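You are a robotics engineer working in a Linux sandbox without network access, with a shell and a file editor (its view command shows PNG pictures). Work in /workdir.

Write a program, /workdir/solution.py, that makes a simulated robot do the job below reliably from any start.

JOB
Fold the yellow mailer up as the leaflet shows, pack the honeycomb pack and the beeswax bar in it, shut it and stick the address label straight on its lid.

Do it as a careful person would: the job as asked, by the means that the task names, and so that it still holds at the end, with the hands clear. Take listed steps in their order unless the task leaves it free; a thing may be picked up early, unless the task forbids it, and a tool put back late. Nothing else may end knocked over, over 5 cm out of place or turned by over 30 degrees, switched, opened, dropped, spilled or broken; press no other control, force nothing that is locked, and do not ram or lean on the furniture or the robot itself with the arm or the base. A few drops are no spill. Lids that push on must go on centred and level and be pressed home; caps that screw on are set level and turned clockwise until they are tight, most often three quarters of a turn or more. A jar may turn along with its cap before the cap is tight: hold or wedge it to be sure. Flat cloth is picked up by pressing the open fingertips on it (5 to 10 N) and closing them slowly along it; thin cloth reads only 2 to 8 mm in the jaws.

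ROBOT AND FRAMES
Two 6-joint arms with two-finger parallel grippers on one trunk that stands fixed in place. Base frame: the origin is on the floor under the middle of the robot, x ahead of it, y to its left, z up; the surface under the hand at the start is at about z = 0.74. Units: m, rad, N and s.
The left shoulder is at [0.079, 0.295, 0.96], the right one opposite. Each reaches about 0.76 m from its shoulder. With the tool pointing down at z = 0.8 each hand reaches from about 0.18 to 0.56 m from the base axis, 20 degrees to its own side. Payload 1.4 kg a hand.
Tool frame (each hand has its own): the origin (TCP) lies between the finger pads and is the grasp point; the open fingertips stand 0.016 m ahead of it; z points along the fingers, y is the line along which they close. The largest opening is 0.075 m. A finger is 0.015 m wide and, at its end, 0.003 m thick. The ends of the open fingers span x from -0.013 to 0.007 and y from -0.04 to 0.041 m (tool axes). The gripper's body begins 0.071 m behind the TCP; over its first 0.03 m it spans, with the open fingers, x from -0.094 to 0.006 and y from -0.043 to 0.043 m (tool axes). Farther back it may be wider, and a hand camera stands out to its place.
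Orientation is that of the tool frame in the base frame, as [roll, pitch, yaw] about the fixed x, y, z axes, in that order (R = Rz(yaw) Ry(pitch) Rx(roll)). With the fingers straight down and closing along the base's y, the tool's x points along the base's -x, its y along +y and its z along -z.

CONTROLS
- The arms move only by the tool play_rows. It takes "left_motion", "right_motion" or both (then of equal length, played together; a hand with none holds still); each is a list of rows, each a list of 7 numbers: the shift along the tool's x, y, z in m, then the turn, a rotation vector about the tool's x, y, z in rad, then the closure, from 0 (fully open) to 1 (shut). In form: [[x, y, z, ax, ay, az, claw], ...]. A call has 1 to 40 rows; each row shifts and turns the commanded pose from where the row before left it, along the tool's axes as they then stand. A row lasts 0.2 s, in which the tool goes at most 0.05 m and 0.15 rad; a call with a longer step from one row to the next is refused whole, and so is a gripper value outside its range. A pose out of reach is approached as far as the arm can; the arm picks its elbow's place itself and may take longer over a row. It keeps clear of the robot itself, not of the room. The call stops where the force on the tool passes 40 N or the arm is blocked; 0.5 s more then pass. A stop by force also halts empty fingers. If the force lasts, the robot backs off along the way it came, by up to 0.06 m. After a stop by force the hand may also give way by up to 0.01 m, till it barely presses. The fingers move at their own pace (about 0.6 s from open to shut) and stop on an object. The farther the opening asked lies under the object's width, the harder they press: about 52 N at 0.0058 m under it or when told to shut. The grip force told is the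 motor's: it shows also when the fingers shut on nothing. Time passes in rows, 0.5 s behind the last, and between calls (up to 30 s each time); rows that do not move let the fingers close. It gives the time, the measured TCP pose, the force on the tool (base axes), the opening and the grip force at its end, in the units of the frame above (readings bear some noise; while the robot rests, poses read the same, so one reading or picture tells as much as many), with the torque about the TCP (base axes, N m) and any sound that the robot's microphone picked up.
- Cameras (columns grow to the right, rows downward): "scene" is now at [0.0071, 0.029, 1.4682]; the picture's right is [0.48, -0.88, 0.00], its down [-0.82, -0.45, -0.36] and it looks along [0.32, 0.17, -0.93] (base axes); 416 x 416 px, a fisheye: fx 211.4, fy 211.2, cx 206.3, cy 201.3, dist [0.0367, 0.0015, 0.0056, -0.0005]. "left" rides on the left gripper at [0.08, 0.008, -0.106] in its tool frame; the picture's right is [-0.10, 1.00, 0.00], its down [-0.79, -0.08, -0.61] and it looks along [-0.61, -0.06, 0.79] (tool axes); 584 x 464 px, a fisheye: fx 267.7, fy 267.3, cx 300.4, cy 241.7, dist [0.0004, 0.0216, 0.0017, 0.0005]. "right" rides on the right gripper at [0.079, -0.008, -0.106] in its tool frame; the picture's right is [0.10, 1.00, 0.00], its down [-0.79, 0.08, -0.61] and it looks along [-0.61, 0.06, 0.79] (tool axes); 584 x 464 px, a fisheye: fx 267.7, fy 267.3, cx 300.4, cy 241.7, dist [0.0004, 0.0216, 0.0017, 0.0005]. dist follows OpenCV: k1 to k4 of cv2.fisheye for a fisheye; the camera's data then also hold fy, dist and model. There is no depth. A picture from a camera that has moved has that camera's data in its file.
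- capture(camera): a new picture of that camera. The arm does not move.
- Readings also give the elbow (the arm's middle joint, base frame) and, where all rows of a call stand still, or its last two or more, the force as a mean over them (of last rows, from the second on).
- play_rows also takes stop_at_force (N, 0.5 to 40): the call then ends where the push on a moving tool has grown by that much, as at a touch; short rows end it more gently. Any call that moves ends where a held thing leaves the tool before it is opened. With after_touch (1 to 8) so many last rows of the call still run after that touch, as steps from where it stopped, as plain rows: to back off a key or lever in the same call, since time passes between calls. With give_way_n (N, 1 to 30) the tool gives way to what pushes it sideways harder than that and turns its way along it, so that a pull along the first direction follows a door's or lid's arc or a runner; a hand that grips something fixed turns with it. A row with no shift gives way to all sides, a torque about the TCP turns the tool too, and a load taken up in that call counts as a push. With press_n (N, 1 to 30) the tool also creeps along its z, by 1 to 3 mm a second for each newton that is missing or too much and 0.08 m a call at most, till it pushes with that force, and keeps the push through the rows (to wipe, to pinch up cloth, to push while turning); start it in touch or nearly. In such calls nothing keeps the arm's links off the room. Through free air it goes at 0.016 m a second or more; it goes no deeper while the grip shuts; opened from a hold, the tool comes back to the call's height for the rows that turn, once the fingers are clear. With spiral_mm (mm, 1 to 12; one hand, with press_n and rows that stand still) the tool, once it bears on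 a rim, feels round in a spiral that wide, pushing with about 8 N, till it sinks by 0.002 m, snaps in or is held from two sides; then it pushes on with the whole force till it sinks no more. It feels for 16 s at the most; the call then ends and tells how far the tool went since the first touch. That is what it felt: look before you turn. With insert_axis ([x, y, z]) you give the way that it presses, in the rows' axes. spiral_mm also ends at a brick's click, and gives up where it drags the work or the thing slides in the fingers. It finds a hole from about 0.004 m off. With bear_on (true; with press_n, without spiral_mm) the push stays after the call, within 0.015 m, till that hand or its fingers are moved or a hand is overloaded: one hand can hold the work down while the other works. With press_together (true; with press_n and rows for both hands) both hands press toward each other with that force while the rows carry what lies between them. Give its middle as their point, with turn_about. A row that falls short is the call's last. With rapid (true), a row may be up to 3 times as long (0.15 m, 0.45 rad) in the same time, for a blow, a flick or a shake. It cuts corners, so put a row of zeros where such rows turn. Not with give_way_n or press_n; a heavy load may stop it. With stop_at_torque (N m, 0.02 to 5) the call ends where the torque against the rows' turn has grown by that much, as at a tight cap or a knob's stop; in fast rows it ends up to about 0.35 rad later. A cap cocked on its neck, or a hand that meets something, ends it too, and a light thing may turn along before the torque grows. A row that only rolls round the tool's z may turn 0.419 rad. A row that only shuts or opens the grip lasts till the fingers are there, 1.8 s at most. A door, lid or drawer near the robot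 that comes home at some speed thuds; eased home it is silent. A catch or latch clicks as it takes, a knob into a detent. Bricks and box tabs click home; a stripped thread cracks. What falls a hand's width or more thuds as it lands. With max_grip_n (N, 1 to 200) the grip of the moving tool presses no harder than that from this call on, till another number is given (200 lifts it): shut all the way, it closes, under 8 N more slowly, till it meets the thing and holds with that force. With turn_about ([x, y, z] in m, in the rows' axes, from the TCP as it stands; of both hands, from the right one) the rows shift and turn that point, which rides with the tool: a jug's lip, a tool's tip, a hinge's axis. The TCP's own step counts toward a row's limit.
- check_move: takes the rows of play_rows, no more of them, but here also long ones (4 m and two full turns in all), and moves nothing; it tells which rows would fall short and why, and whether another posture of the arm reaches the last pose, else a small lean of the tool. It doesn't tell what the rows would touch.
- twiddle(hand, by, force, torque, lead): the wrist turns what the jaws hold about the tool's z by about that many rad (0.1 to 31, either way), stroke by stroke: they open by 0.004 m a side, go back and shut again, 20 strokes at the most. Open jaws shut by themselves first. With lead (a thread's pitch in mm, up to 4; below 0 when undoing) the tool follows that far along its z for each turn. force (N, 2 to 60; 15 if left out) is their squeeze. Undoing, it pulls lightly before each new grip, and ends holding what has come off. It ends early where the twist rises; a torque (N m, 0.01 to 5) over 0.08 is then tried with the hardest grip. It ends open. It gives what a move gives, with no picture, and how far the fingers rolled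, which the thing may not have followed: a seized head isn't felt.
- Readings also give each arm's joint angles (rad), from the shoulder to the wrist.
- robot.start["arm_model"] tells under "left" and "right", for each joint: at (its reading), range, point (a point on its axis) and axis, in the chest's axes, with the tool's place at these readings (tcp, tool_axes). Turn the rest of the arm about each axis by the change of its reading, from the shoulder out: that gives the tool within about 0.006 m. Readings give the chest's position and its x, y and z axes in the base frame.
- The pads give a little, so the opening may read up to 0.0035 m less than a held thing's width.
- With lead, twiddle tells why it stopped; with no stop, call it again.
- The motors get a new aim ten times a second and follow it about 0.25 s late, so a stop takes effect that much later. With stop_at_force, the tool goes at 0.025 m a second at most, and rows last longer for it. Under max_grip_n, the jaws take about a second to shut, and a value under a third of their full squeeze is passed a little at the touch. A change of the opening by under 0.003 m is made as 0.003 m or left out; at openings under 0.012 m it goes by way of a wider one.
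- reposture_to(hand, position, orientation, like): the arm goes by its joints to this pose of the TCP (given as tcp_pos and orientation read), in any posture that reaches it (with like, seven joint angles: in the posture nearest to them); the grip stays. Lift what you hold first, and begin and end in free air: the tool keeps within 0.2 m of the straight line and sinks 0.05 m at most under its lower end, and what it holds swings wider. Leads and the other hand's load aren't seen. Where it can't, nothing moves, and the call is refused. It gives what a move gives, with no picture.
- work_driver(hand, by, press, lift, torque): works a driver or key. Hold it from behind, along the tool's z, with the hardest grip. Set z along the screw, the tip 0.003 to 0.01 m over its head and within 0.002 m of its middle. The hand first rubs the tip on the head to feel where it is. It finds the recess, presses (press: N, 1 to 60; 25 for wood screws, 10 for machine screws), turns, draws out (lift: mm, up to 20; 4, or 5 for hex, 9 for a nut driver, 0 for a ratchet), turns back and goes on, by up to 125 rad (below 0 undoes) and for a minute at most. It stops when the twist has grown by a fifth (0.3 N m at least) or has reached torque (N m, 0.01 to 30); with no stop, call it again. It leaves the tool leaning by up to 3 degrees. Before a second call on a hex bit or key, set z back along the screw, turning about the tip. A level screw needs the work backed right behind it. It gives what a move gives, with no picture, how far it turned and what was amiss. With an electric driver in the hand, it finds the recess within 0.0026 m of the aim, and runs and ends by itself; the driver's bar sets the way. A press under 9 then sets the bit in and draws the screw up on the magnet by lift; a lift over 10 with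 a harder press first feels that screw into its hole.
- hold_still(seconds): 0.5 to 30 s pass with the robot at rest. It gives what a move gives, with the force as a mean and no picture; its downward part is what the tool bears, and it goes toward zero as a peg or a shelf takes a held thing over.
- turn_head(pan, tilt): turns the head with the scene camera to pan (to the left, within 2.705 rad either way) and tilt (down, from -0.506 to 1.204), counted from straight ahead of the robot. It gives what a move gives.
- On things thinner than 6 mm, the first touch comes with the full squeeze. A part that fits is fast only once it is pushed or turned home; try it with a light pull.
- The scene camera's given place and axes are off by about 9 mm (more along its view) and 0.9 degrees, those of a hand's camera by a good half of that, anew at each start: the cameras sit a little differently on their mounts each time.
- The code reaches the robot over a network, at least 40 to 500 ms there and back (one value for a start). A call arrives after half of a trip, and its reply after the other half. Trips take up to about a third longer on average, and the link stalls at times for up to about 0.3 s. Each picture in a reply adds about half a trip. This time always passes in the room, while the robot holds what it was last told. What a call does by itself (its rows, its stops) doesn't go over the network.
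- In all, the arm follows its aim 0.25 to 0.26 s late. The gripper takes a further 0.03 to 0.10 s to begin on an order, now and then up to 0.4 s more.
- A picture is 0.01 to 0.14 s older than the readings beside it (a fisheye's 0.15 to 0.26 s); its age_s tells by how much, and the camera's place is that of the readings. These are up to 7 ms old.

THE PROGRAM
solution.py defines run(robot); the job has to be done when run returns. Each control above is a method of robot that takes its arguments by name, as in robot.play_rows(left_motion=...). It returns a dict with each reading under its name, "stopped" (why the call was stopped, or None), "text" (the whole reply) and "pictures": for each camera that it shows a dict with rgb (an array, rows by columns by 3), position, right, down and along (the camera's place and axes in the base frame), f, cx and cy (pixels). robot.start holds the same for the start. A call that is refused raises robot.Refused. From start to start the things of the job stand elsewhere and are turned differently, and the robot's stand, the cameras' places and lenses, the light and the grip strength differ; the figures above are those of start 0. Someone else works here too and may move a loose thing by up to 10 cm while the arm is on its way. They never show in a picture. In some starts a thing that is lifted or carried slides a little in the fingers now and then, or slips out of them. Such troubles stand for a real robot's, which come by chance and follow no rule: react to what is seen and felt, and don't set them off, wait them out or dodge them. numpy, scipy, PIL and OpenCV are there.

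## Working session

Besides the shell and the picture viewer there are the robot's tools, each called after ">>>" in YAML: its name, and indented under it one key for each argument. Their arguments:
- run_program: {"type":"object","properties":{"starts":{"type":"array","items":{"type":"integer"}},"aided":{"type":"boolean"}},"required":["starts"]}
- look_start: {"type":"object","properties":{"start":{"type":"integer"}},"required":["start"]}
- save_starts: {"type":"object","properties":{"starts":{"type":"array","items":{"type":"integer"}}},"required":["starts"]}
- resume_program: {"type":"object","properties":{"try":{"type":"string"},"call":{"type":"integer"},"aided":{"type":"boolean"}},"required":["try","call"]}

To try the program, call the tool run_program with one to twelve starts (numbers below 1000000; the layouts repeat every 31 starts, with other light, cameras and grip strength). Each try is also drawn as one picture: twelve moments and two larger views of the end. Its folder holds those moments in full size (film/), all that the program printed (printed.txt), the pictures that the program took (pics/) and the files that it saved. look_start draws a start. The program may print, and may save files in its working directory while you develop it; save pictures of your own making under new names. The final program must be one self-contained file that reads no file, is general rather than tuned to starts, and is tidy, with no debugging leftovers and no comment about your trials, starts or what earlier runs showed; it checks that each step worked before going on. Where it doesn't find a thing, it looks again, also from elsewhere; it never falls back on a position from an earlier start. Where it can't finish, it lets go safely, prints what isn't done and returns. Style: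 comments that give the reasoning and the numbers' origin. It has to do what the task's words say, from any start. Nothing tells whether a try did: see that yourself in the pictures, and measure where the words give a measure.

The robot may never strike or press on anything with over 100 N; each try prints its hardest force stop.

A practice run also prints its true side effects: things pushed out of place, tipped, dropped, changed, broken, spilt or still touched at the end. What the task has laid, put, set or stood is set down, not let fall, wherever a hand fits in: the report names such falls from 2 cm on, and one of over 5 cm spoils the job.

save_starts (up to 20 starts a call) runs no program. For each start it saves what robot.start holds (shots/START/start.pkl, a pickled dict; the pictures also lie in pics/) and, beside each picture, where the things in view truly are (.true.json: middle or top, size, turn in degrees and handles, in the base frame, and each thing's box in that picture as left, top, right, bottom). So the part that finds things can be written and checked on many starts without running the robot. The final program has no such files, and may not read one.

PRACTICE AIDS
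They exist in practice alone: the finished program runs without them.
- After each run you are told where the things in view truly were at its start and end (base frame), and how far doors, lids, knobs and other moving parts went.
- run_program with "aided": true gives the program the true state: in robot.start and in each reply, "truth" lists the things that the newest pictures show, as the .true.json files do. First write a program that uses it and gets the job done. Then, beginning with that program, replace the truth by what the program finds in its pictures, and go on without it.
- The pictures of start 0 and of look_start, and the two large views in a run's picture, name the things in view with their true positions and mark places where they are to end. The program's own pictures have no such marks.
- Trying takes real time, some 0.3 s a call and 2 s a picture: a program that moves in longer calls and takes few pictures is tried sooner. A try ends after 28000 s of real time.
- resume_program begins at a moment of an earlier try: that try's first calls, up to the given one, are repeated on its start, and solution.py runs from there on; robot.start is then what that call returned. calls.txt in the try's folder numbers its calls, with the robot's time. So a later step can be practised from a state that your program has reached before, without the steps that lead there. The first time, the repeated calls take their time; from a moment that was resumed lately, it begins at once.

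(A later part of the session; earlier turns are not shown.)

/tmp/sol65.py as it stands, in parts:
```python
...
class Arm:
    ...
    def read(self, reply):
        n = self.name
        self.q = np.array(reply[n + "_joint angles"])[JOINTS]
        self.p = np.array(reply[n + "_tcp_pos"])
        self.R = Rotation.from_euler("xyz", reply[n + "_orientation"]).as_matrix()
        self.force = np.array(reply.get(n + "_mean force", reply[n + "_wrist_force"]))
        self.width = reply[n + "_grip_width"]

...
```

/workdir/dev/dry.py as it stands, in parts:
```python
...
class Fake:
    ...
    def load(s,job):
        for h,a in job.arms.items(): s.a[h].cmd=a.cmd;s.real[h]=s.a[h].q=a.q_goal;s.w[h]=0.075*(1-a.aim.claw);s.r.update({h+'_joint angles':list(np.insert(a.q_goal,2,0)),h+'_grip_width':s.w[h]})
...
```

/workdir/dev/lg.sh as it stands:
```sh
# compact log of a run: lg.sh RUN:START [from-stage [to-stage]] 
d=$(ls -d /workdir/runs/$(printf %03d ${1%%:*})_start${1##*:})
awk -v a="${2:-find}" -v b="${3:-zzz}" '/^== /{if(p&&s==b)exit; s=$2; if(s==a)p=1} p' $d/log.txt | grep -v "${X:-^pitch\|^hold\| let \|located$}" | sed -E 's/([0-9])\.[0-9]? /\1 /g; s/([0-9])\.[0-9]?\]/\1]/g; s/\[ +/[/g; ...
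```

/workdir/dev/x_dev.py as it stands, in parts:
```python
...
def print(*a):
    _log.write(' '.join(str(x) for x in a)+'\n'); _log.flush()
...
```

```bash
cat /tmp/alldry.txt | sed -E 's/stations.*== bring/bring/; s/== (rbe|front|lfe|lbe|lr|rr); //g' | grep -v "^time" | cut -c1-220
```

```text
--- 62:0
hands/trunk :100/100 bring:100/87 rbe:41/100 front:37/41 lfe:43/100 lbe:43/100 rfe:37/100 lr:37/84 rr:31/57 pack:100/72
bring; == rfe; tight left 0.68; == pack; grip (40, 1); Trying a misplaced pack; tight left 0.44; grip (40, -1); grip (40, -1); 
--- 61:1
hands/trunk :100/100 bring:100/100 rbe:41/100 front:35/42 lfe:43/100 lbe:43/100 rfe:37/100 lr:37/82 rr:26/52 pack:100/47
bring; tight left 0.41; == rfe; tight left 0.64; == pack; grip (40, 1); tight travel left 0.47 0.9; tight left 0.3; tight left 0.3; tight left 0.3; grip (0, -1); tight left 0.35; grip (40, -1); 
--- 62:2
hands/trunk :68/100 bring:100/100 rbe:41/100 front:37/56 lfe:43/100 lbe:43/100 rfe:30/100 lr:31/95 rr:39/72 pack:100/67
bring; tight left 0.3; tight left 0.3; grip (0, 1); == rfe; tight left 0.64; == pack; grip (40, 1); Trying a misplaced pack; tight left 0.44; grip (40, -1); grip (40, -1); 
--- 60:3
hands/trunk :100/100 bring:100/100 rbe:47/100 front:37/61 lfe:43/100 lbe:43/100 rfe:26/100 lr:31/91 rr:27/72 pack:100/72
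bring; grip (0, 1); == rfe; tight left 0.6; == pack; grip (40, -1); grip (40, -1); 
--- 63:4
hands/trunk :100/100 bring:100/100 rbe:39/100 front:55/36 lfe:43/100 lbe:43/100 rfe:37/100 lr:43/58 rr:42/42 pack:100/42
bring; == rfe; tight left 0.71; == pack; tight left 0.3; grip (0, -1); grip (40, -1); tight left 0.77; grip (40, 1); 
--- 62:5
hands/trunk :100/100 bring:100/61 rbe:41/100 front:37/42 lfe:43/100 lbe:43/100 rfe:37/100 lr:37/82 rr:43/57 pack:100/47
bring; grip (0, 1); == rfe; tight left 0.64; == pack; grip (40, 1); grip (40, -1); 
--- 63:6
hands/trunk :100/100 bring:100/63 rbe:41/100 front:37/42 lfe:43/100 lbe:43/100 rfe:37/100 lr:39/84 rr:37/57 pack:100/47
bring; == rfe; tight left 0.7; == pack; grip (40, -1); tight left 0.3; grip (0, 1); grip (40, -1); 
--- 60:7
hands/trunk :100/100 bring:100/54 rbe:41/100 front:37/46 lfe:43/100 lbe:43/100 rfe:30/100 lr:28/79 rr:24/57 pack:100/47
bring; grip (0, 1); == rfe; tight left 0.6; == pack; grip (40, -1); grip (40, -1); 
--- 60:8
hands/trunk :100/100 bring:100/50 rbe:50/100 front:46/36 lfe:43/100 lbe:43/100 rfe:28/100 lr:29/61 rr:32/47 pack:100/47
bring; grip (40, -1); grip (0, 1); == rfe; tight left 0.58; == pack; grip (40, -1); Trying a misplaced pack; tight left 0.44; grip (40, -1); grip (40, -1); 
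--- 62:9
hands/trunk :100/100 bring:100/100 rbe:41/100 front:37/42 lfe:43/100 lbe:43/100 rfe:37/100 lr:39/84 rr:45/57 pack:100/47
bring; == rfe; tight left 0.7; == pack; tight left 0.3; grip (0, 1); grip (40, -1); grip (40, 1); 
--- 60:10
hands/trunk :100/100 bring:100/100 rbe:41/100 front:37/41 lfe:43/100 lbe:43/100 rfe:26/100 lr:27/81 rr:24/47 pack:100/47
bring; == rfe; tight left 0.6; == pack; grip (40, 1); Trying a misplaced pack; tight left 0.44; grip (40, -1); grip (40, -1); 
--- 62:11
hands/trunk :100/100 bring:100/100 rbe:50/100 front:37/56 lfe:43/100 lbe:56/100 rfe:37/100 lr:55/96 rr:57/72 pack:100/72
bring; grip (0, -1); == rfe; == pack; grip (40, 1); grip (40, -1); 
--- 62:12
hands/trunk :100/100 bring:100/92 rbe:49/100 front:37/32 lfe:43/100 lbe:43/100 rfe:30/100 lr:24/64 rr:28/47 pack:100/47
bring; tight left 0.78; == rfe; tight left 0.61; == pack; grip (40, -1); Trying a misplaced pack; tight left 0.44; grip (40, -1); grip (40, -1); 
--- 62:13
hands/trunk :100/100 bring:100/91 rbe:41/100 front:37/24 lfe:43/100 lbe:43/100 rfe:28/100 lr:30/54 rr:22/37 pack:100/37
bring; grip (24, 1); tight left 0.23; == rfe; tight left 0.64; == pack; grip (40, -1); tight travel left 0.47 0.9; grip (40, 1); 
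--- 62:14
hands/trunk :100/100 bring:100/100 rbe:47/100 front:37/56 lfe:43/100 lbe:43/100 rfe:26/100 lr:30/86 rr:32/72 pack:100/84
bring; grip (8, -1); grip (0, 1); == rfe; tight left 0.6; == pack; grip (40, -1); grip (40, -1); 
--- 63:15
hands/trunk :100/100 bring:100/87 rbe:49/100 front:37/41 lfe:43/100 lbe:58/100 rfe:37/100 lr:51/81 rr:45/57 pack:100/47
bring; grip (0, 1); grip (0, 1); == rfe; tight left 0.76; == pack; grip (40, -1); grip (40, -1); 
--- 61:16
hands/trunk :100/100 bring:100/78 rbe:41/100 front:37/41 lfe:43/100 lbe:43/100 rfe:26/100 lr:27/81 rr:29/47 pack:100/65
bring; == rfe; tight left 0.6; == pack; grip (40, 1); tight left 0.3; tight left 0.3; grip (40, 1); 
--- 63:17
hands/trunk :87/100 bring:100/58 rbe:41/100 front:37/56 lfe:43/100 lbe:43/100 rfe:37/100 lr:35/99 rr:30/62 pack:100/35
bring; == rfe; tight left 0.64; == pack; grip (40, 1); grip (40, -1); 
--- 63:18
hands/trunk :100/100 bring:100/51 rbe:49/100 front:48/35 lfe:43/100 lbe:43/100 rfe:37/100 lr:25/62 rr:26/47 pack:100/47
bring; == rfe; tight left 0.6; == pack; grip (40, 1); grip (40, 1); 
--- 60:19
hands/trunk :100/100 bring:100/100 rbe:41/100 front:37/42 lfe:43/100 lbe:43/100 rfe:37/100 lr:36/74 rr:31/57 pack:100/73
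bring; == rfe; tight left 0.66; == pack; tight left 0.42; grip (40, -1); grip (40, 1); 
--- 63:20
hands/trunk :100/100 bring:100/60 rbe:41/100 front:37/41 lfe:43/100 lbe:43/100 rfe:26/100 lr:27/81 rr:23/42 pack:100/42
bring; grip (0, 1); grip (0, 1); == rfe; tight left 0.6; == pack; grip (40, -1); grip (40, -1); 
--- 63:21
hands/trunk :100/100 bring:100/54 rbe:41/100 front:52/26 lfe:43/100 lbe:43/100 rfe:29/100 lr:33/54 rr:43/37 pack:100/37
bring; grip (8, 1); grip (0, -1); tight left 0.66; == rfe; tight left 0.62; == pack; grip (40, -1); Trying a misplaced pack; tight left 0.44; grip (40, -1); grip (40, -1); 
--- 61:22
  File "/workdir/solution.py", line 1666, in shift
    raise Unfinished(f"the {name} could not be moved")
sol.Unfinished: the pack could not be moved
--- 63:23
hands/trunk :100/100 bring:100/49 rbe:41/100 front:37/42 lfe:43/100 lbe:43/100 rfe:37/100 lr:38/74 rr:31/57 pack:100/32
bring; == rfe; tight left 0.7; == pack; grip (40, -1); tight left 0.56; grip (40, 1); 
--- 63:24
hands/trunk :100/100 bring:100/70 rbe:41/100 front:37/61 lfe:43/100 lbe:43/100 rfe:29/100 lr:34/99 rr:34/47 pack:100/47
bring; grip (0, 1); == rfe; tight left 0.62; == pack; grip (40, -1); Trying a misplaced pack; tight left 0.44; grip (40, -1); tight left 0.69; grip (40, -1); 
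--- 61:25
hands/trunk :100/100 bring:100/72 rbe:41/100 front:37/41 lfe:43/100 lbe:43/100 rfe:29/100 lr:30/68 rr:23/37 pack:100/37
bring; == rfe; tight left 0.64; == pack; grip (40, -1); Trying a misplaced pack; tight left 0.44; grip (40, -1); grip (40, -1); 
--- 63:26
hands/trunk :100/100 bring:100/62 rbe:41/100 front:37/46 lfe:43/100 lbe:53/100 rfe:29/100 lr:31/89 rr:25/62 pack:100/47
bring; tight left 0.3; grip (0, 1); grip (24, -1); == rfe; tight left 0.62; == pack; grip (40, -1); grip (40, -1); 
--- 61:27
hands/trunk :100/100 bring:100/49 rbe:48/100 front:37/41 lfe:43/100 lbe:43/100 rfe:37/100 lr:26/73 rr:28/57 pack:100/47
bring; == rfe; tight left 0.6; == pack; grip (40, -1); grip (40, -1); 
--- 63:28
hands/trunk :100/100 bring:100/54 rbe:41/100 front:37/41 lfe:43/100 lbe:43/100 rfe:29/100 lr:32/82 rr:33/42 pack:100/42
bring; grip (0, -1); == rfe; tight left 0.62; == pack; grip (40, -1); grip (40, -1); 
--- 63:29
hands/trunk :100/100 bring:100/51 rbe:41/100 front:53/27 lfe:43/100 lbe:43/100 rfe:30/100 lr:36/54 rr:42/37 pack:100/37
bring; grip (0, 1); tight left 0.68; == rfe; tight left 0.61; == pack; grip (40, -1); Trying a misplaced pack; tight left 0.44; grip (40, -1); grip (40, -1); 
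--- 62:30
hands/trunk :100/100 bring:100/51 rbe:41/100 front:40/38 lfe:43/100 lbe:43/100 rfe:37/100 lr:37/80 rr:45/37 pack:100/37
bring; grip (0, -1); == rfe; tight left 0.68; == pack; grip (40, -1); Trying a misplaced pack; tight left 0.44; grip (40, -1); grip (40, -1); 
```

```bash
cd /workdir/dev; W=230 ./lg.sh 65:42 tuck close
```

```text
== tuck 991 450 1197
349 touch r:[99 7 53] lag[4 2 1] F[-0 1 0] w0 g44 M(-5,-3,1)
350 press r:[128 -7 24] lag[34 -12 -25] F[-0 0 1] w0 g44 M(-5,-3,1)
351 more r:[144 -15 11] lag[49 -20 -38] F[-0 -0 1] w0 g43 M(-5,-3,1)
354 pinched l:[-45 57 206] lag[-0 -1 1] F[-0 -2 0] w2 g57 M(-5,-3,1)
355 tuck 78 l:[-44 26 181] lag[0 -2 0] F[-0 -2 3] w2 g57 M(-3,9,0) lid=5 tuck=72
 look (430,61,-88) err(4.3,3.0,0.1) found0.87 moved(-5,7,0) Rw90/69 Rt90/80 Ri90/99
362 done M(-4,-3,-0) lid=1 tuck=38
== close 1038 469 1244
365 touch r:[98 7 52] lag[3 2 0] F[1 -0 1] w0 g44 M(-5,-3,1)
366 press r:[127 -7 22] lag[33 -12 -27] F[-0 -1 1] w0 g44 M(-5,-3,0)
367 more r:[143 -15 11] lag[48 -20 -38] F[0 1 1] w0 g44 M(-5,-3,0)
close (-5, 25)
370 lead (26, 85) 0 felt 91 l:[-6 -20 151] lag[-1 8 1] F[0 2 5] r:[143 -15 10] lag[49 -20 -38] F[0 0 -0] w0 g44 M(-5,-3,0) back=91 lid=21 tuck=94 Rw=71
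 look (402,59,-84) err(4.1,4.7,-0.2) found0.81 moved(-3,-31,5) Rw90/72 Rt90/80 Ri90/99
RETRY a finger has slipped off the box ()
377 touch r:[98 7 53] lag[4 2 1] F[-0 -3 1] w0 g44 M(-4,-5,1) lid=4 tuck=43
378 press r:[125 -5 23] lag[30 -10 -26] F[0 -4 1] w0 g44 M(-4,-5,1)
379 more r:[140 -13 12] lag[46 -18 -37] F[-0 0 1] w0 g44 M(-4,-5,1)
close (-5, 25)
382 lead (26, 85) 0 felt 88 l:[-6 -23 150] lag[-1 4 0] F[-1 1 6] r:[141 -14 12] lag[46 -19 -37] F[-0 1 0] w0 g44 M(-4,-5,1) lid=21 tuck=93 Rw=72
 look (384,63,-82) err(4.5,5.2,-0.3) found0.71 moved(-10,-22,2) Rw90/73 Rt90/80 Ri90/99
RETRY a finger has slipped off the box ()
389 touch r:[98 6 52] lag[3 1 0] F[0 -0 0] w0 g44 M(-4,-6,0) back=90 lid=5 tuck=45
390 press r:[125 -5 23] lag[30 -10 -25] F[-0 0 0] w0 g44 M(-4,-6,0)
391 more r:[140 -15 11] lag[45 -20 -37] F[-0 3 -0] w0 g43 M(-4,-6,0)
close (-5, 25)
394 lead (26, 85) 0 felt 87 l:[-6 -24 150] lag[-1 3 1] F[2 1 4] r:[140 -15 11] lag[46 -20 -37] F[0 1 0] w0 g44 M(-4,-6,0) back=91 lid=21 tuck=92
 look (380,61,-82) err(3.3,4.5,-0.3) found0.67 moved(-3,-9,0) Rw90/73 Rt90/80 Ri90/99
RETRY a finger has slipped off the box ()
401 touch r:[96 7 56] lag[2 2 4] F[1 0 5] w0 g44 M(-3,-5,0) lid=9 tuck=49
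402 press r:[98 5 51] lag[4 0 -1] F[1 0 21] w0 g44 M(-3,-5,-0)
close (-5, 25)
405 lead (26, 85) 0 felt 87 l:[-6 -24 150] lag[-1 3 0] F[1 2 4] r:[98 5 51] lag[4 0 -1] F[2 -0 20] w0 g44 M(-3,-5,-0) lid=22 tuck=92 Rw=78
406 lead (27, 92) -2 felt 90 l:[-7 -27 145] lag[-2 2 1] F[1 1 5] r:[98 5 51] lag[4 0 -1] F[3 -0 21] w0 g43 M(-4,-5,-0) lid=24 tuck=96 Rw=80
407 lead (28, 99) -2 felt 97 l:[-7 -26 139] lag[-2 2 1] F[-0 -0 5] r:[98 5 51] lag[4 0 -1] F[2 -0 21] w0 g44 M(-3,-5,-0) lid=25 tuck=103 Rw=82
408 lead (29, 105) -3 felt 102 l:[-8 -26 134] lag[-3 1 1] F[-0 -1 6] r:[98 5 51] lag[4 0 -1] F[2 0 21] w0 g44 M(-3,-5,-0) lid=27 tuck=108
416 soft l:[11 22 90] lag[16 51 19] F[-1 9 12] w0 g44 M(-4,-5,-0) lid=33 tuck=61 Rw=86 Rt=94 Ri=87
421 lead (49.199999999999996, 68) 0 felt 64 l:[-5 -64 119] lag[-0 -1 1] F[-0 -0 2] r:[98 5 50] lag[4 0 -3] F[1 -0 18] w0 g44 M(-4,-10,2) lid=48 tuck=73 Rw=88
422 lead (50, 80) 1 felt 80 l:[-6 -58 110] lag[-1 0 1] F[1 -2 2] w72 g1 r:[98 5 50] lag[4 -0 -3] F[0 0 18] w0 g44 M(-4,-9,2) lid=49 tuck=88
423 lead (51, 92) -0 felt 90 l:[-6 -54 103] lag[-1 -0 1] F[1 -2 2] w72 g1 r:[98 5 50] lag[4 -0 -3] F[1 0 19] w0 g44 M(-4,-9,1) lid=52 tuck=99
424 lead (52, 105) 0 felt 102 l:[-6 -48 96] lag[-1 -0 2] F[-2 -7 2] w72 g2 r:[98 5 50] lag[4 0 -3] F[0 1 18] w0 g44 M(-4,-8,1) lid=55 tuck=112
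425 lead (53, 113) 0 felt 109 l:[-6 -45 92] lag[-1 -2 2] F[-2 -6 2] w72 g2 r:[98 5 50] lag[4 0 -3] F[0 0 17] w0 g44 M(-4,-8,1) lid=57 tuck=120
426 lead (55, 117) 1 felt 113 l:[-6 -43 87] lag[-1 -3 1] F[-2 -7 2] w72 g2 r:[98 5 50] lag[4 0 -3] F[1 0 18] w0 g43 M(-4,-9,2) back=88 lid=60 tuck=125
427 lead (60, 118) 3 felt 120 l:[-6 -40 80] lag[-1 0 2] F[-0 -3 3] w72 g1 r:[98 5 50] lag[4 0 -3] F[1 1 20] w0 g44 M(-4,-9,1) tuck=130
428 lead (65, 119) 1 felt 125 l:[-4 -38 71] lag[0 3 3] F[-0 -2 2] r:[98 5 50] lag[4 0 -3] F[-0 0 18] w0 g44 M(-4,-9,1)
429 lead (69, 119) -2 felt 127 l:[-3 -38 65] lag[1 7 4] F[0 -2 3] w72 g1 r:[98 5 50] lag[4 0 -3] F[2 0 19] w0 g44 M(-4,-9,1) lid=51 tuck=125
430 cupped l:[-1 -25 68] lag[3 20 6] F[0 0 0] w53 g3 M(-4,-9,2) back=90 lid=42 tuck=136
431 down l:[-1 22 78] lag[3 20 11] F[-3 -0 13] w70 g5 M(-4,-10,2) tuck=121
434 home l:[-4 8 64] lag[0 9 3] F[-2 -0 15] w70 g6 M(94,-25,-8) tilt30 lid=66 tuck=123 Lw=88
shut? 396.82977 572.73865
 look (367,-36,-88) err(1.2,-6.0,-0.3) found0.71 moved(-2,3,1) tuck64/78
RETRY the lid has sprung up again ()
FAILED Unfinished(Upset('the lid has sprung up again'))
```

```bash
cd /workdir/dev; W=200 ./lg.sh 65:15 close close; for s in 23 53; do W=170 ./lg.sh 65:$s lr lr | head -32; done
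```

```text
== close 1095 444 1346
343 touch r:[94 5 58] lag[0 0 6] F[3 -2 11] w0 g43 M(-2,-3,0)
344 press r:[98 3 54] lag[3 -1 -2] F[0 0 19] w0 g42 M(-2,-3,0)
close (-5, 25)
347 lead (26, 85) 0 felt 88 l:[-4 -24 150] lag[0 3 0] F[0 1 4] r:[98 3 54] lag[3 -1 -2] F[0 1 19] w0 g43 M(-2,-3,0) back=91 lid=22 tuck=90
348 lead (27, 92) -2 felt 93 l:[-5 -27 142] lag[-0 3 -0] F[0 0 4] r:[98 3 54] lag[3 -1 -2] F[0 0 18] w0 g42 M(-2,-3,0) lid=25 tuck=95
349 lead (28, 99) -3 felt 97 l:[-4 -27 138] lag[0 2 0] F[-1 -1 4] r:[98 3 54] lag[3 -1 -2] F[0 0 18] w0 g43 M(-2,-3,0) tuck=99
350 lead (29, 105) -2 felt 103 l:[-5 -27 132] lag[-0 0 -0] F[0 0 4] r:[98 3 54] lag[3 -1 -2] F[-0 0 19] w0 g42 M(-2,-3,0) lid=28 tuck=106
358 soft l:[-5 -29 70] lag[-0 -1 -0] F[0 2 2] w0 g43 M(-2,-3,0) lid=81 tuck=60
363 lead (49.199999999999996, 68) 0 felt 70 l:[-3 -60 119] lag[1 2 2] F[0 -0 3] r:[98 3 54] lag[3 -1 -2] F[0 -0 19] w0 g42 M(-2,-3,0) lid=50 tuck=62
364 lead (50, 80) -2 felt 79 l:[-4 -59 110] lag[1 2 1] F[-0 -1 2] r:[98 3 54] lag[3 -1 -2] F[0 0 20] w0 g43 M(-2,-3,0) lid=53 tuck=72
365 lead (51, 92) -2 felt 92 l:[-4 -54 101] lag[0 2 0] F[-1 -5 1] w72 g1 r:[98 3 54] lag[3 -1 -2] F[1 0 18] w0 g42 M(-2,-3,0) back=90 lid=56 tuck=86
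366 lead (52, 105) -2 felt 104 l:[-4 -47 94] lag[0 2 0] F[-2 -7 2] w72 g1 r:[98 3 54] lag[3 -1 -2] F[0 0 19] w0 g42 M(-2,-3,0) lid=58 tuck=101
367 lead (53, 113) -2 felt 109 l:[-4 -45 91] lag[0 0 0] F[-1 -7 1] w72 g3 r:[98 3 54] lag[3 -1 -2] F[0 0 19] w0 g42 M(-2,-3,-0) lid=60 tuck=107
368 lead (55, 117) -1 felt 112 l:[-4 -44 87] lag[0 -1 0] F[-2 -7 1] w72 g2 r:[98 3 54] lag[4 -1 -2] F[0 1 18] w0 g43 M(-2,-3,-0) lid=62 tuck=110
369 lead (60, 118) 1 felt 117 l:[-4 -43 78] lag[0 -0 1] F[0 -4 2] w72 g2 r:[98 3 54] lag[4 -1 -2] F[0 -0 18] w0 g42 M(-2,-2,-0) lid=66 tuck=116
370 lead (65, 119) 1 felt 118 l:[-4 -43 69] lag[0 -0 0] F[0 -4 4] w72 g2 r:[98 3 54] lag[4 -1 -2] F[0 -0 18] w0 g43 M(-2,-2,-0) lid=71
371 lead (69, 119) 1 felt 118 l:[-5 -43 62] lag[-0 -0 0] F[1 -4 4] w72 g2 r:[98 3 54] lag[4 -1 -2] F[0 0 19] w0 g42 M(-2,-2,-1) lid=75
372 cupped l:[-5 -35 63] lag[-0 7 1] F[-1 -1 4] w56 g12 M(-3,5,-4) back=87 Ri=98
373 down l:[-4 9 67] lag[0 6 0] F[-0 -1 3] M(-3,5,-4) back=91 lid=78 tuck=99
376 home l:[-9 -3 56] lag[-4 -2 -4] F[0 2 4] M(-6,-1,-3) lid=90 tuck=89
shut? 306.77454 121.496216
 look (398,72,-93) err(2.0,2.9,0.3) found0.88 moved(-2,-3,-0) Lw90/99 Rt90/81 Ri90/98
379 done M(-2,-3,-0)
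== lr 507 213 656
154 touch r:[20 -2 1] lag[-0 -2 7] F[2 -0 8]
155 press r:[21 -1 -0] lag[1 -1 0] F[-1 2 20]
 look (405,-17,-89) err(-0.8,-1.1,-0.1) found0.75 moved(1,1,0)
158 touch l:[-228 -8 -1] lag[-2 -1 2] F[-0 1 10]
159 pushed l:[-213 -8 -0] lag[4 -1 0] F[-8 1 3] w30 g4 r:[16 -2 0] lag[-3 -2 0] F[8 -1 20]
160 cracked l:[-198 -8 47] lag[-3 -1 -6] F[-5 0 -0] w30 g3 Lo=7 Lt=21 Li=15
 look (405,-16,-89) err(0.2,-1.0,0.3) found0.91 moved(0,1,-0)
168 pinched l:[-95 89 36] lag[-1 -3 -0] F[-1 -3 0] w2 g50 M(-2,-0,-1)
169 up l:[-95 52 45] lag[-1 -4 -5] F[1 3 3] w2 g50 M(-2,-0,-0) back=44
172 pinched r:[94 56 53] lag[-0 -1 2] F[1 -3 0] w2 g50 M(-3,-0,-0)
176 up r:[95 19 35] lag[0 -3 -0] F[0 -1 9] w2 g50 M(-2,0,-0) back=89
177 bear r:[93 18 33] lag[-1 -4 -1] F[1 -5 13] w2 g50 M(-2,0,0)
 look (404,-14,-89) err(-0.5,-1.7,-0.4) found0.72 moved(-2,0,0)
180 touch l:[-230 -17 -0] lag[-1 -3 2] F[-9 -9 18] M(1,2,0)
181 under l:[-216 -18 1] lag[-4 -4 -3] F[-7 -0 0] M(1,2,1)
182 (178, 47) l:[-175 -18 47] lag[2 -4 0] F[-0 0 -3] r:[96 20 33] lag[-0 -4 -1] F[1 -1 10] w2 g50 M(3,1,1)
183 (79, 73) l:[-80 -16 72] lag[-1 -2 -0] F[-1 -2 2] r:[96 20 33] lag[-0 -4 -1] F[0 -1 9] w2 g50 M(3,2,1) Rbe=91
184 (73, 15) l:[-75 -17 14] lag[-2 -3 -0] F[-0 -0 1] r:[96 20 33] lag[-0 -4 -1] F[0 -1 10] w2 g50 M(3,2,1)
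185 shut l:[-91 -16 10] lag[2 -2 0] F[5 0 4] w2 g50 M(3,2,1)
 states [5 -131 250 341 246 70]
 look (402,-16,-88) err(-0.9,-1.5,-0.1) found0.92 moved(3,-0,1)
RETRY None {'back': 46, 'left outer': 0, 'left top': 0, 'left inner': 0}
194 touch r:[19 -1 1] lag[-0 -1 7] F[-3 3 9] M(1,2,0) back=44
195 press r:[19 -2 -0] lag[-0 -2 -0] F[-2 2 19] M(1,2,0)
 look (402,-17,-88) err(-2.2,-2.0,-0.5) found0.69 moved(1,2,0)
198 touch l:[-229 -10 -1] lag[-3 -3 2] F[-1 -1 11] M(2,2,1)
199 pushed l:[-211 -9 -0] lag[5 -2 -0] F[-8 -2 2] w30 g3 r:[16 -2 0] lag[-5 -3 0] F[8 -3 18] M(2,2,1)
200 cracked l:[-195 -8 47] lag[-0 -1 -6] F[-4 -0 -1] w30 g1 M(2,2,0) Lo=8 Lt=23 Li=14
 look (402,-16,-88) err(-0.2,-1.7,0.1) found0.92 moved(2,2,0)
208 pinched r:[95 55 54] lag[0 -1 3] F[-0 1 1] w2 g50 Rbe=90
209 up r:[95 19 34] lag[0 -4 -0] F[-1 1 5] w2 g50 M(-1,2,-1) back=87
== lr 493 218 648
159 touch r:[19 -1 1] lag[-0 -1 6] F[-0 0 6] w0 g42
160 press r:[20 -0 -1] lag[0 -0 -0] F[3 -3 20] w0 g42
 look (394,64,-92) err(-1.9,-0.8,-0.2) found0.61 moved(-0,0,0)
164 touch l:[-227 -7 -1] lag[-1 -0 6] F[1 -3 8] M(2,1,0)
165 pushed l:[-212 -8 0] lag[4 -1 1] F[-8 -0 -1] w30 g4 r:[17 -2 -0] lag[-4 -2 0] F[9 -4 20] w0 g43 M(2,1,0)
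166 cracked l:[-195 -7 52] lag[-0 -0 -1] F[-4 1 0] w30 g2 M(2,1,0) Lo=8 Lt=24 Li=15
 look (394,64,-92) err(0.9,-0.5,0.1) found0.87 moved(2,1,0)
174 pinched r:[95 93 41] lag[0 0 4] F[1 -2 0] w2 g55
175 up r:[95 68 50] lag[0 -2 1] F[-0 -1 12] w2 g55 back=30
178 pinched l:[-96 68 54] lag[-1 -2 4] F[-1 -4 0] w2 g56 Lbe=90
182 up l:[-95 43 50] lag[-1 -1 1] F[-0 -4 13] w2 g55 M(-1,3,-1) back=59
185 pinched r:[95 44 50] lag[0 -0 2] F[3 -3 0] w2 g55 M(-1,4,-0)
189 up r:[95 20 34] lag[1 -2 -1] F[-0 -0 7] w2 g55 M(-1,4,-0) back=89 Lbe=88
190 bear r:[93 18 32] lag[-1 -4 -3] F[4 -2 11] w2 g55 M(-1,4,-0)
 look (398,64,-93) err(0.2,-1.3,0.1) found0.66 moved(-1,4,-0)
194 touch l:[-228 -14 -0] lag[0 -0 6] F[-2 -5 10] w0 g42
195 under l:[-217 -13 3] lag[-5 0 0] F[-6 0 -1] w0 g42 M(1,1,0)
196 (178, 47) l:[-174 -13 51] lag[4 0 4] F[-1 2 -2] w0 g42 r:[94 16 32] lag[-1 -4 -3] F[2 -1 9] w2 g55 M(1,1,0) Lt=7 Li=0
197 (79, 73) l:[-80 -12 74] lag[-1 1 1] F[0 -0 -2] r:[94 16 32] lag[-1 -4 -3] F[3 -1 9] w2 g55 M(1,1,0)
198 (73, 15) l:[-73 -13 18] lag[0 0 3] F[0 -0 1] r:[94 16 32] lag[-1 -4 -3] F[1 -0 8] w2 g55 M(1,1,0)
199 shut l:[-94 -12 13] lag[0 1 3] F[2 0 8] w2 g55 M(1,2,1)
 states [5 -126 276 363 247 67]
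 look (395,63,-92) err(0.8,-0.0,0.2) found0.82 moved(1,-2,0)
RETRY None {'back': 46, 'left outer': 0, 'left top': 0, 'left inner': 0}
208 touch r:[39 -0 1] lag[-0 -0 6] F[5 -4 5] w0 g41 back=44
209 press r:[39 -0 -1] lag[-0 -0 -0] F[3 -2 18] w0 g41
 look (395,62,-92) err(-3.0,0.1,-0.4) found0.63 moved(-0,0,0)
213 touch l:[-228 -6 -1] lag[-2 0 6] F[1 -2 8] M(3,-0,0) Lt=5
214 pushed l:[-211 -7 1] lag[5 -0 2] F[-6 0 -2] w30 g4 r:[38 -2 -0] lag[-4 -2 0] F[2 3 18] w0 g41 M(3,-0,0) Li=-2
215 cracked l:[-192 -6 52] lag[2 0 -0] F[-4 -2 -1] w30 g2 M(3,-0,0) Lo=10 Lt=25 Li=14
 look (395,63,-92) err(1.1,-0.2,0.3) found0.84 moved(2,-0,0)
```

```bash
cd /workdir/dev; W=200 ./lg.sh 65:42 rw lw; cat > t_crack.py <<'E'
import glob,re,pickle,numpy as np
for d in sorted(glob.glob('/workdir/runs/06[5-9]_start*')):
    log=open(d+'/log.txt').read();rec=pickle.load(open(d+'/rec.pkl','rb'))['rec'];o=[]
    for st,side in (('lr','left'),('rr','right')):
        if f'== {st} ' not in log: continue
        t=log.split(f'== {st} ')[1].split('\n== ')[0]
        A=lambda k:'/'.join(f"{rec[k]['box'][3][side+' '+n]:.0f}" for n in('outer','top','inner'))
        for m in re.finditer(r'^(\d+) (cracked|under|\(178, 47\)|\(79, 73\)|\(73, 15\)|shut|wiped) ',t,re.M): o.append(m[2][:2]+':'+A(int(m[1])))
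        o.append('|')
    print(d[14:],*o)
E
python3 t_crack.py
```

```text
== rw 909 422 1105
325 pinched l:[-54 56 163] lag[1 -2 3] F[-0 -0 1] w2 g57 M(-4,-2,0)
328 wing r:[65 56 133] lag[11 1 -2] F[3 5 3] w10 g2 M(-5,2,1) Rw=149
330 wing r:[142 58 135] lag[3 3 -0] F[-0 0 -0] M(-5,2,1) Rw=86
 states [5 0 -27 -37 -39]
 look (417,64,-90) err(4.5,1.5,-0.5) found0.87 moved(-5,2,1) Rt90/80 Ri90/99
334 done M(-4,-2,0) back=90
== lw 950 436 1148
337 pinched r:[56 60 162] lag[1 1 2] F[1 -4 0] w2 g57 M(-1,-2,3) Rw=53
340 wing l:[-56 53 137] lag[-2 -1 1] F[-1 -4 1] M(-2,1,2) Lw=167 Rw=48
342 wing l:[-137 55 137] lag[1 -0 1] F[1 -4 -0] M(-1,1,2) Lw=97
 states [5 0 -27 -35 -34]
 look (420,61,-88) err(4.8,3.2,-0.5) found0.83 moved(-1,1,1) Rw90/69 Rt90/80 Ri90/99
346 done M(-5,-3,0) Rw=69
065_start101 cr:5/26/15 un:0/6/-0 (1:3/40/13 (7:65/75/12 (7:89/98/58 sh:90/76/104 wi:90/81/100 | cr:1/-0/-0 cr:2/30/19 un:-0/6/2 (1:11/39/16 (7:90/34/11 (7:90/99/56 sh:90/71/109 wi:90/83/97 |
065_start15 cr:1/32/18 un:-0/7/2 (1:10/36/17 (7:90/35/12 (7:90/99/55 sh:90/73/107 wi:90/83/98 | cr:3/31/16 un:-0/7/-1 (1:5/45/14 (7:82/54/11 (7:90/99/58 sh:90/73/107 wi:90/81/100 |
065_start23 cr:7/21/15 un:-0/3/-2 (1:0/5/-0 (7:0/5/-0 (7:0/5/-0 sh:0/5/-0 cr:8/23/14 un:-0/5/-1 (1:1/33/14 (7:62/78/11 (7:88/73/88 sh:90/73/107 wi:90/79/101 sh:90/78/102 wi:90/79/101 sh:90/78/102 wi:90/80/100 | cr:0/0/-0 cr:0/34/19 un:-0/7/2 (1:7/43/16 (7:82/52/13 (7:90/99/57 sh:90/70/110 wi:90/82/99 |
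065_start32 cr:4/28/16 un:-0/6/0 (1:9/38/14 (7:76/58/13 (7:90/98/55 sh:90/71/109 wi:90/82/98 | cr:1/-1/-1 cr:2/31/16 un:-0/8/0 (1:4/44/14 (7:72/67/12 (7:90/99/56 sh:90/77/103 wi:90/82/98 |
065_start33 cr:0/-0/0 cr:2/30/18 un:-0/8/2 (1:9/36/17 (7:78/56/15 (7:90/99/58 sh:90/75/106 wi:90/83/97 | cr:-0/29/23 un:-0/8/6 (1:10/35/21 (7:90/40/16 (7:90/99/57 sh:90/77/103 wi:90/84/96 |
065_start35 cr:4/28/16 un:-0/5/-1 (1:8/35/14 (7:79/56/11 (7:90/99/59 sh:90/69/111 wi:90/80/100 | cr:2/30/16 un:-0/7/1 (1:5/46/15 (7:86/49/10 (7:90/99/56 sh:90/76/104 wi:90/81/99 |
065_start40 cr:1/-1/-0 cr:3/32/18 un:-0/10/4 (1:11/36/18 (7:90/37/13 (7:90/99/54 sh:90/69/111 wi:90/81/99 | cr:1/31/20 un:-0/8/4 (1:10/39/17 (7:90/40/14 (7:90/99/59 sh:90/70/110 wi:90/74/106 sh:90/77/103 wi:90/81/100 |
065_start42 cr:3/32/16 un:-0/7/0 (1:9/38/15 (7:90/40/10 (7:90/99/54 sh:90/68/112 wi:90/83/97 | cr:5/24/15 un:-0/5/-2 (1:1/43/14 (7:61/82/11 (7:88/76/85 sh:90/67/113 wi:90/77/103 sh:90/77/103 wi:90/78/103 sh:90/78/103 wi:90/79/102 (7:90/80/99 sh:90/80/100 wi:90/81/100 |
065_start47 cr:5/27/16 un:-0/5/-1 (1:2/43/14 (7:90/39/8 (7:90/99/55 sh:90/78/102 wi:90/81/100 | cr:1/-1/-1 cr:0/14/4 un:-0/7/3 (1:6/40/18 (7:90/36/12 (7:90/99/55 sh:90/74/106 wi:90/80/100 |
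065_start53 cr:8/24/15 un:-0/5/-2 (1:0/7/0 (7:0/7/0 (7:0/7/0 sh:0/7/0 cr:10/25/14 un:-0/6/-1 (1:2/45/13 (7:60/80/10 (7:88/70/87 sh:90/69/111 wi:90/79/101 sh:90/79/102 wi:90/80/101 sh:90/80/101 wi:90/80/100 | cr:0/-0/0 cr:0/0/0 cr:6/33/16 un:-0/7/0 (1:4/44/15 (7:78/54/12 (7:90/99/53 sh:90/68/112 wi:90/83/98 |
065_start58 cr:2/31/18 un:-0/8/2 (1:8/36/17 (7:90/34/12 (7:90/99/55 sh:90/81/100 wi:90/82/98 | cr:3/28/16 un:-0/5/-1 (1:2/44/15 (7:90/37/8 (7:89/98/55 sh:90/68/112 wi:90/83/98 |
065_start61 cr:1/-0/-0 cr:1/32/22 un:-0/7/4 (1:11/34/20 (7:90/32/14 (7:90/99/54 sh:90/69/111 wi:90/82/98 | cr:1/32/20 un:-0/8/3 (1:7/40/18 (7:90/45/15 (7:90/99/59 sh:90/72/108 wi:90/81/100 |
```

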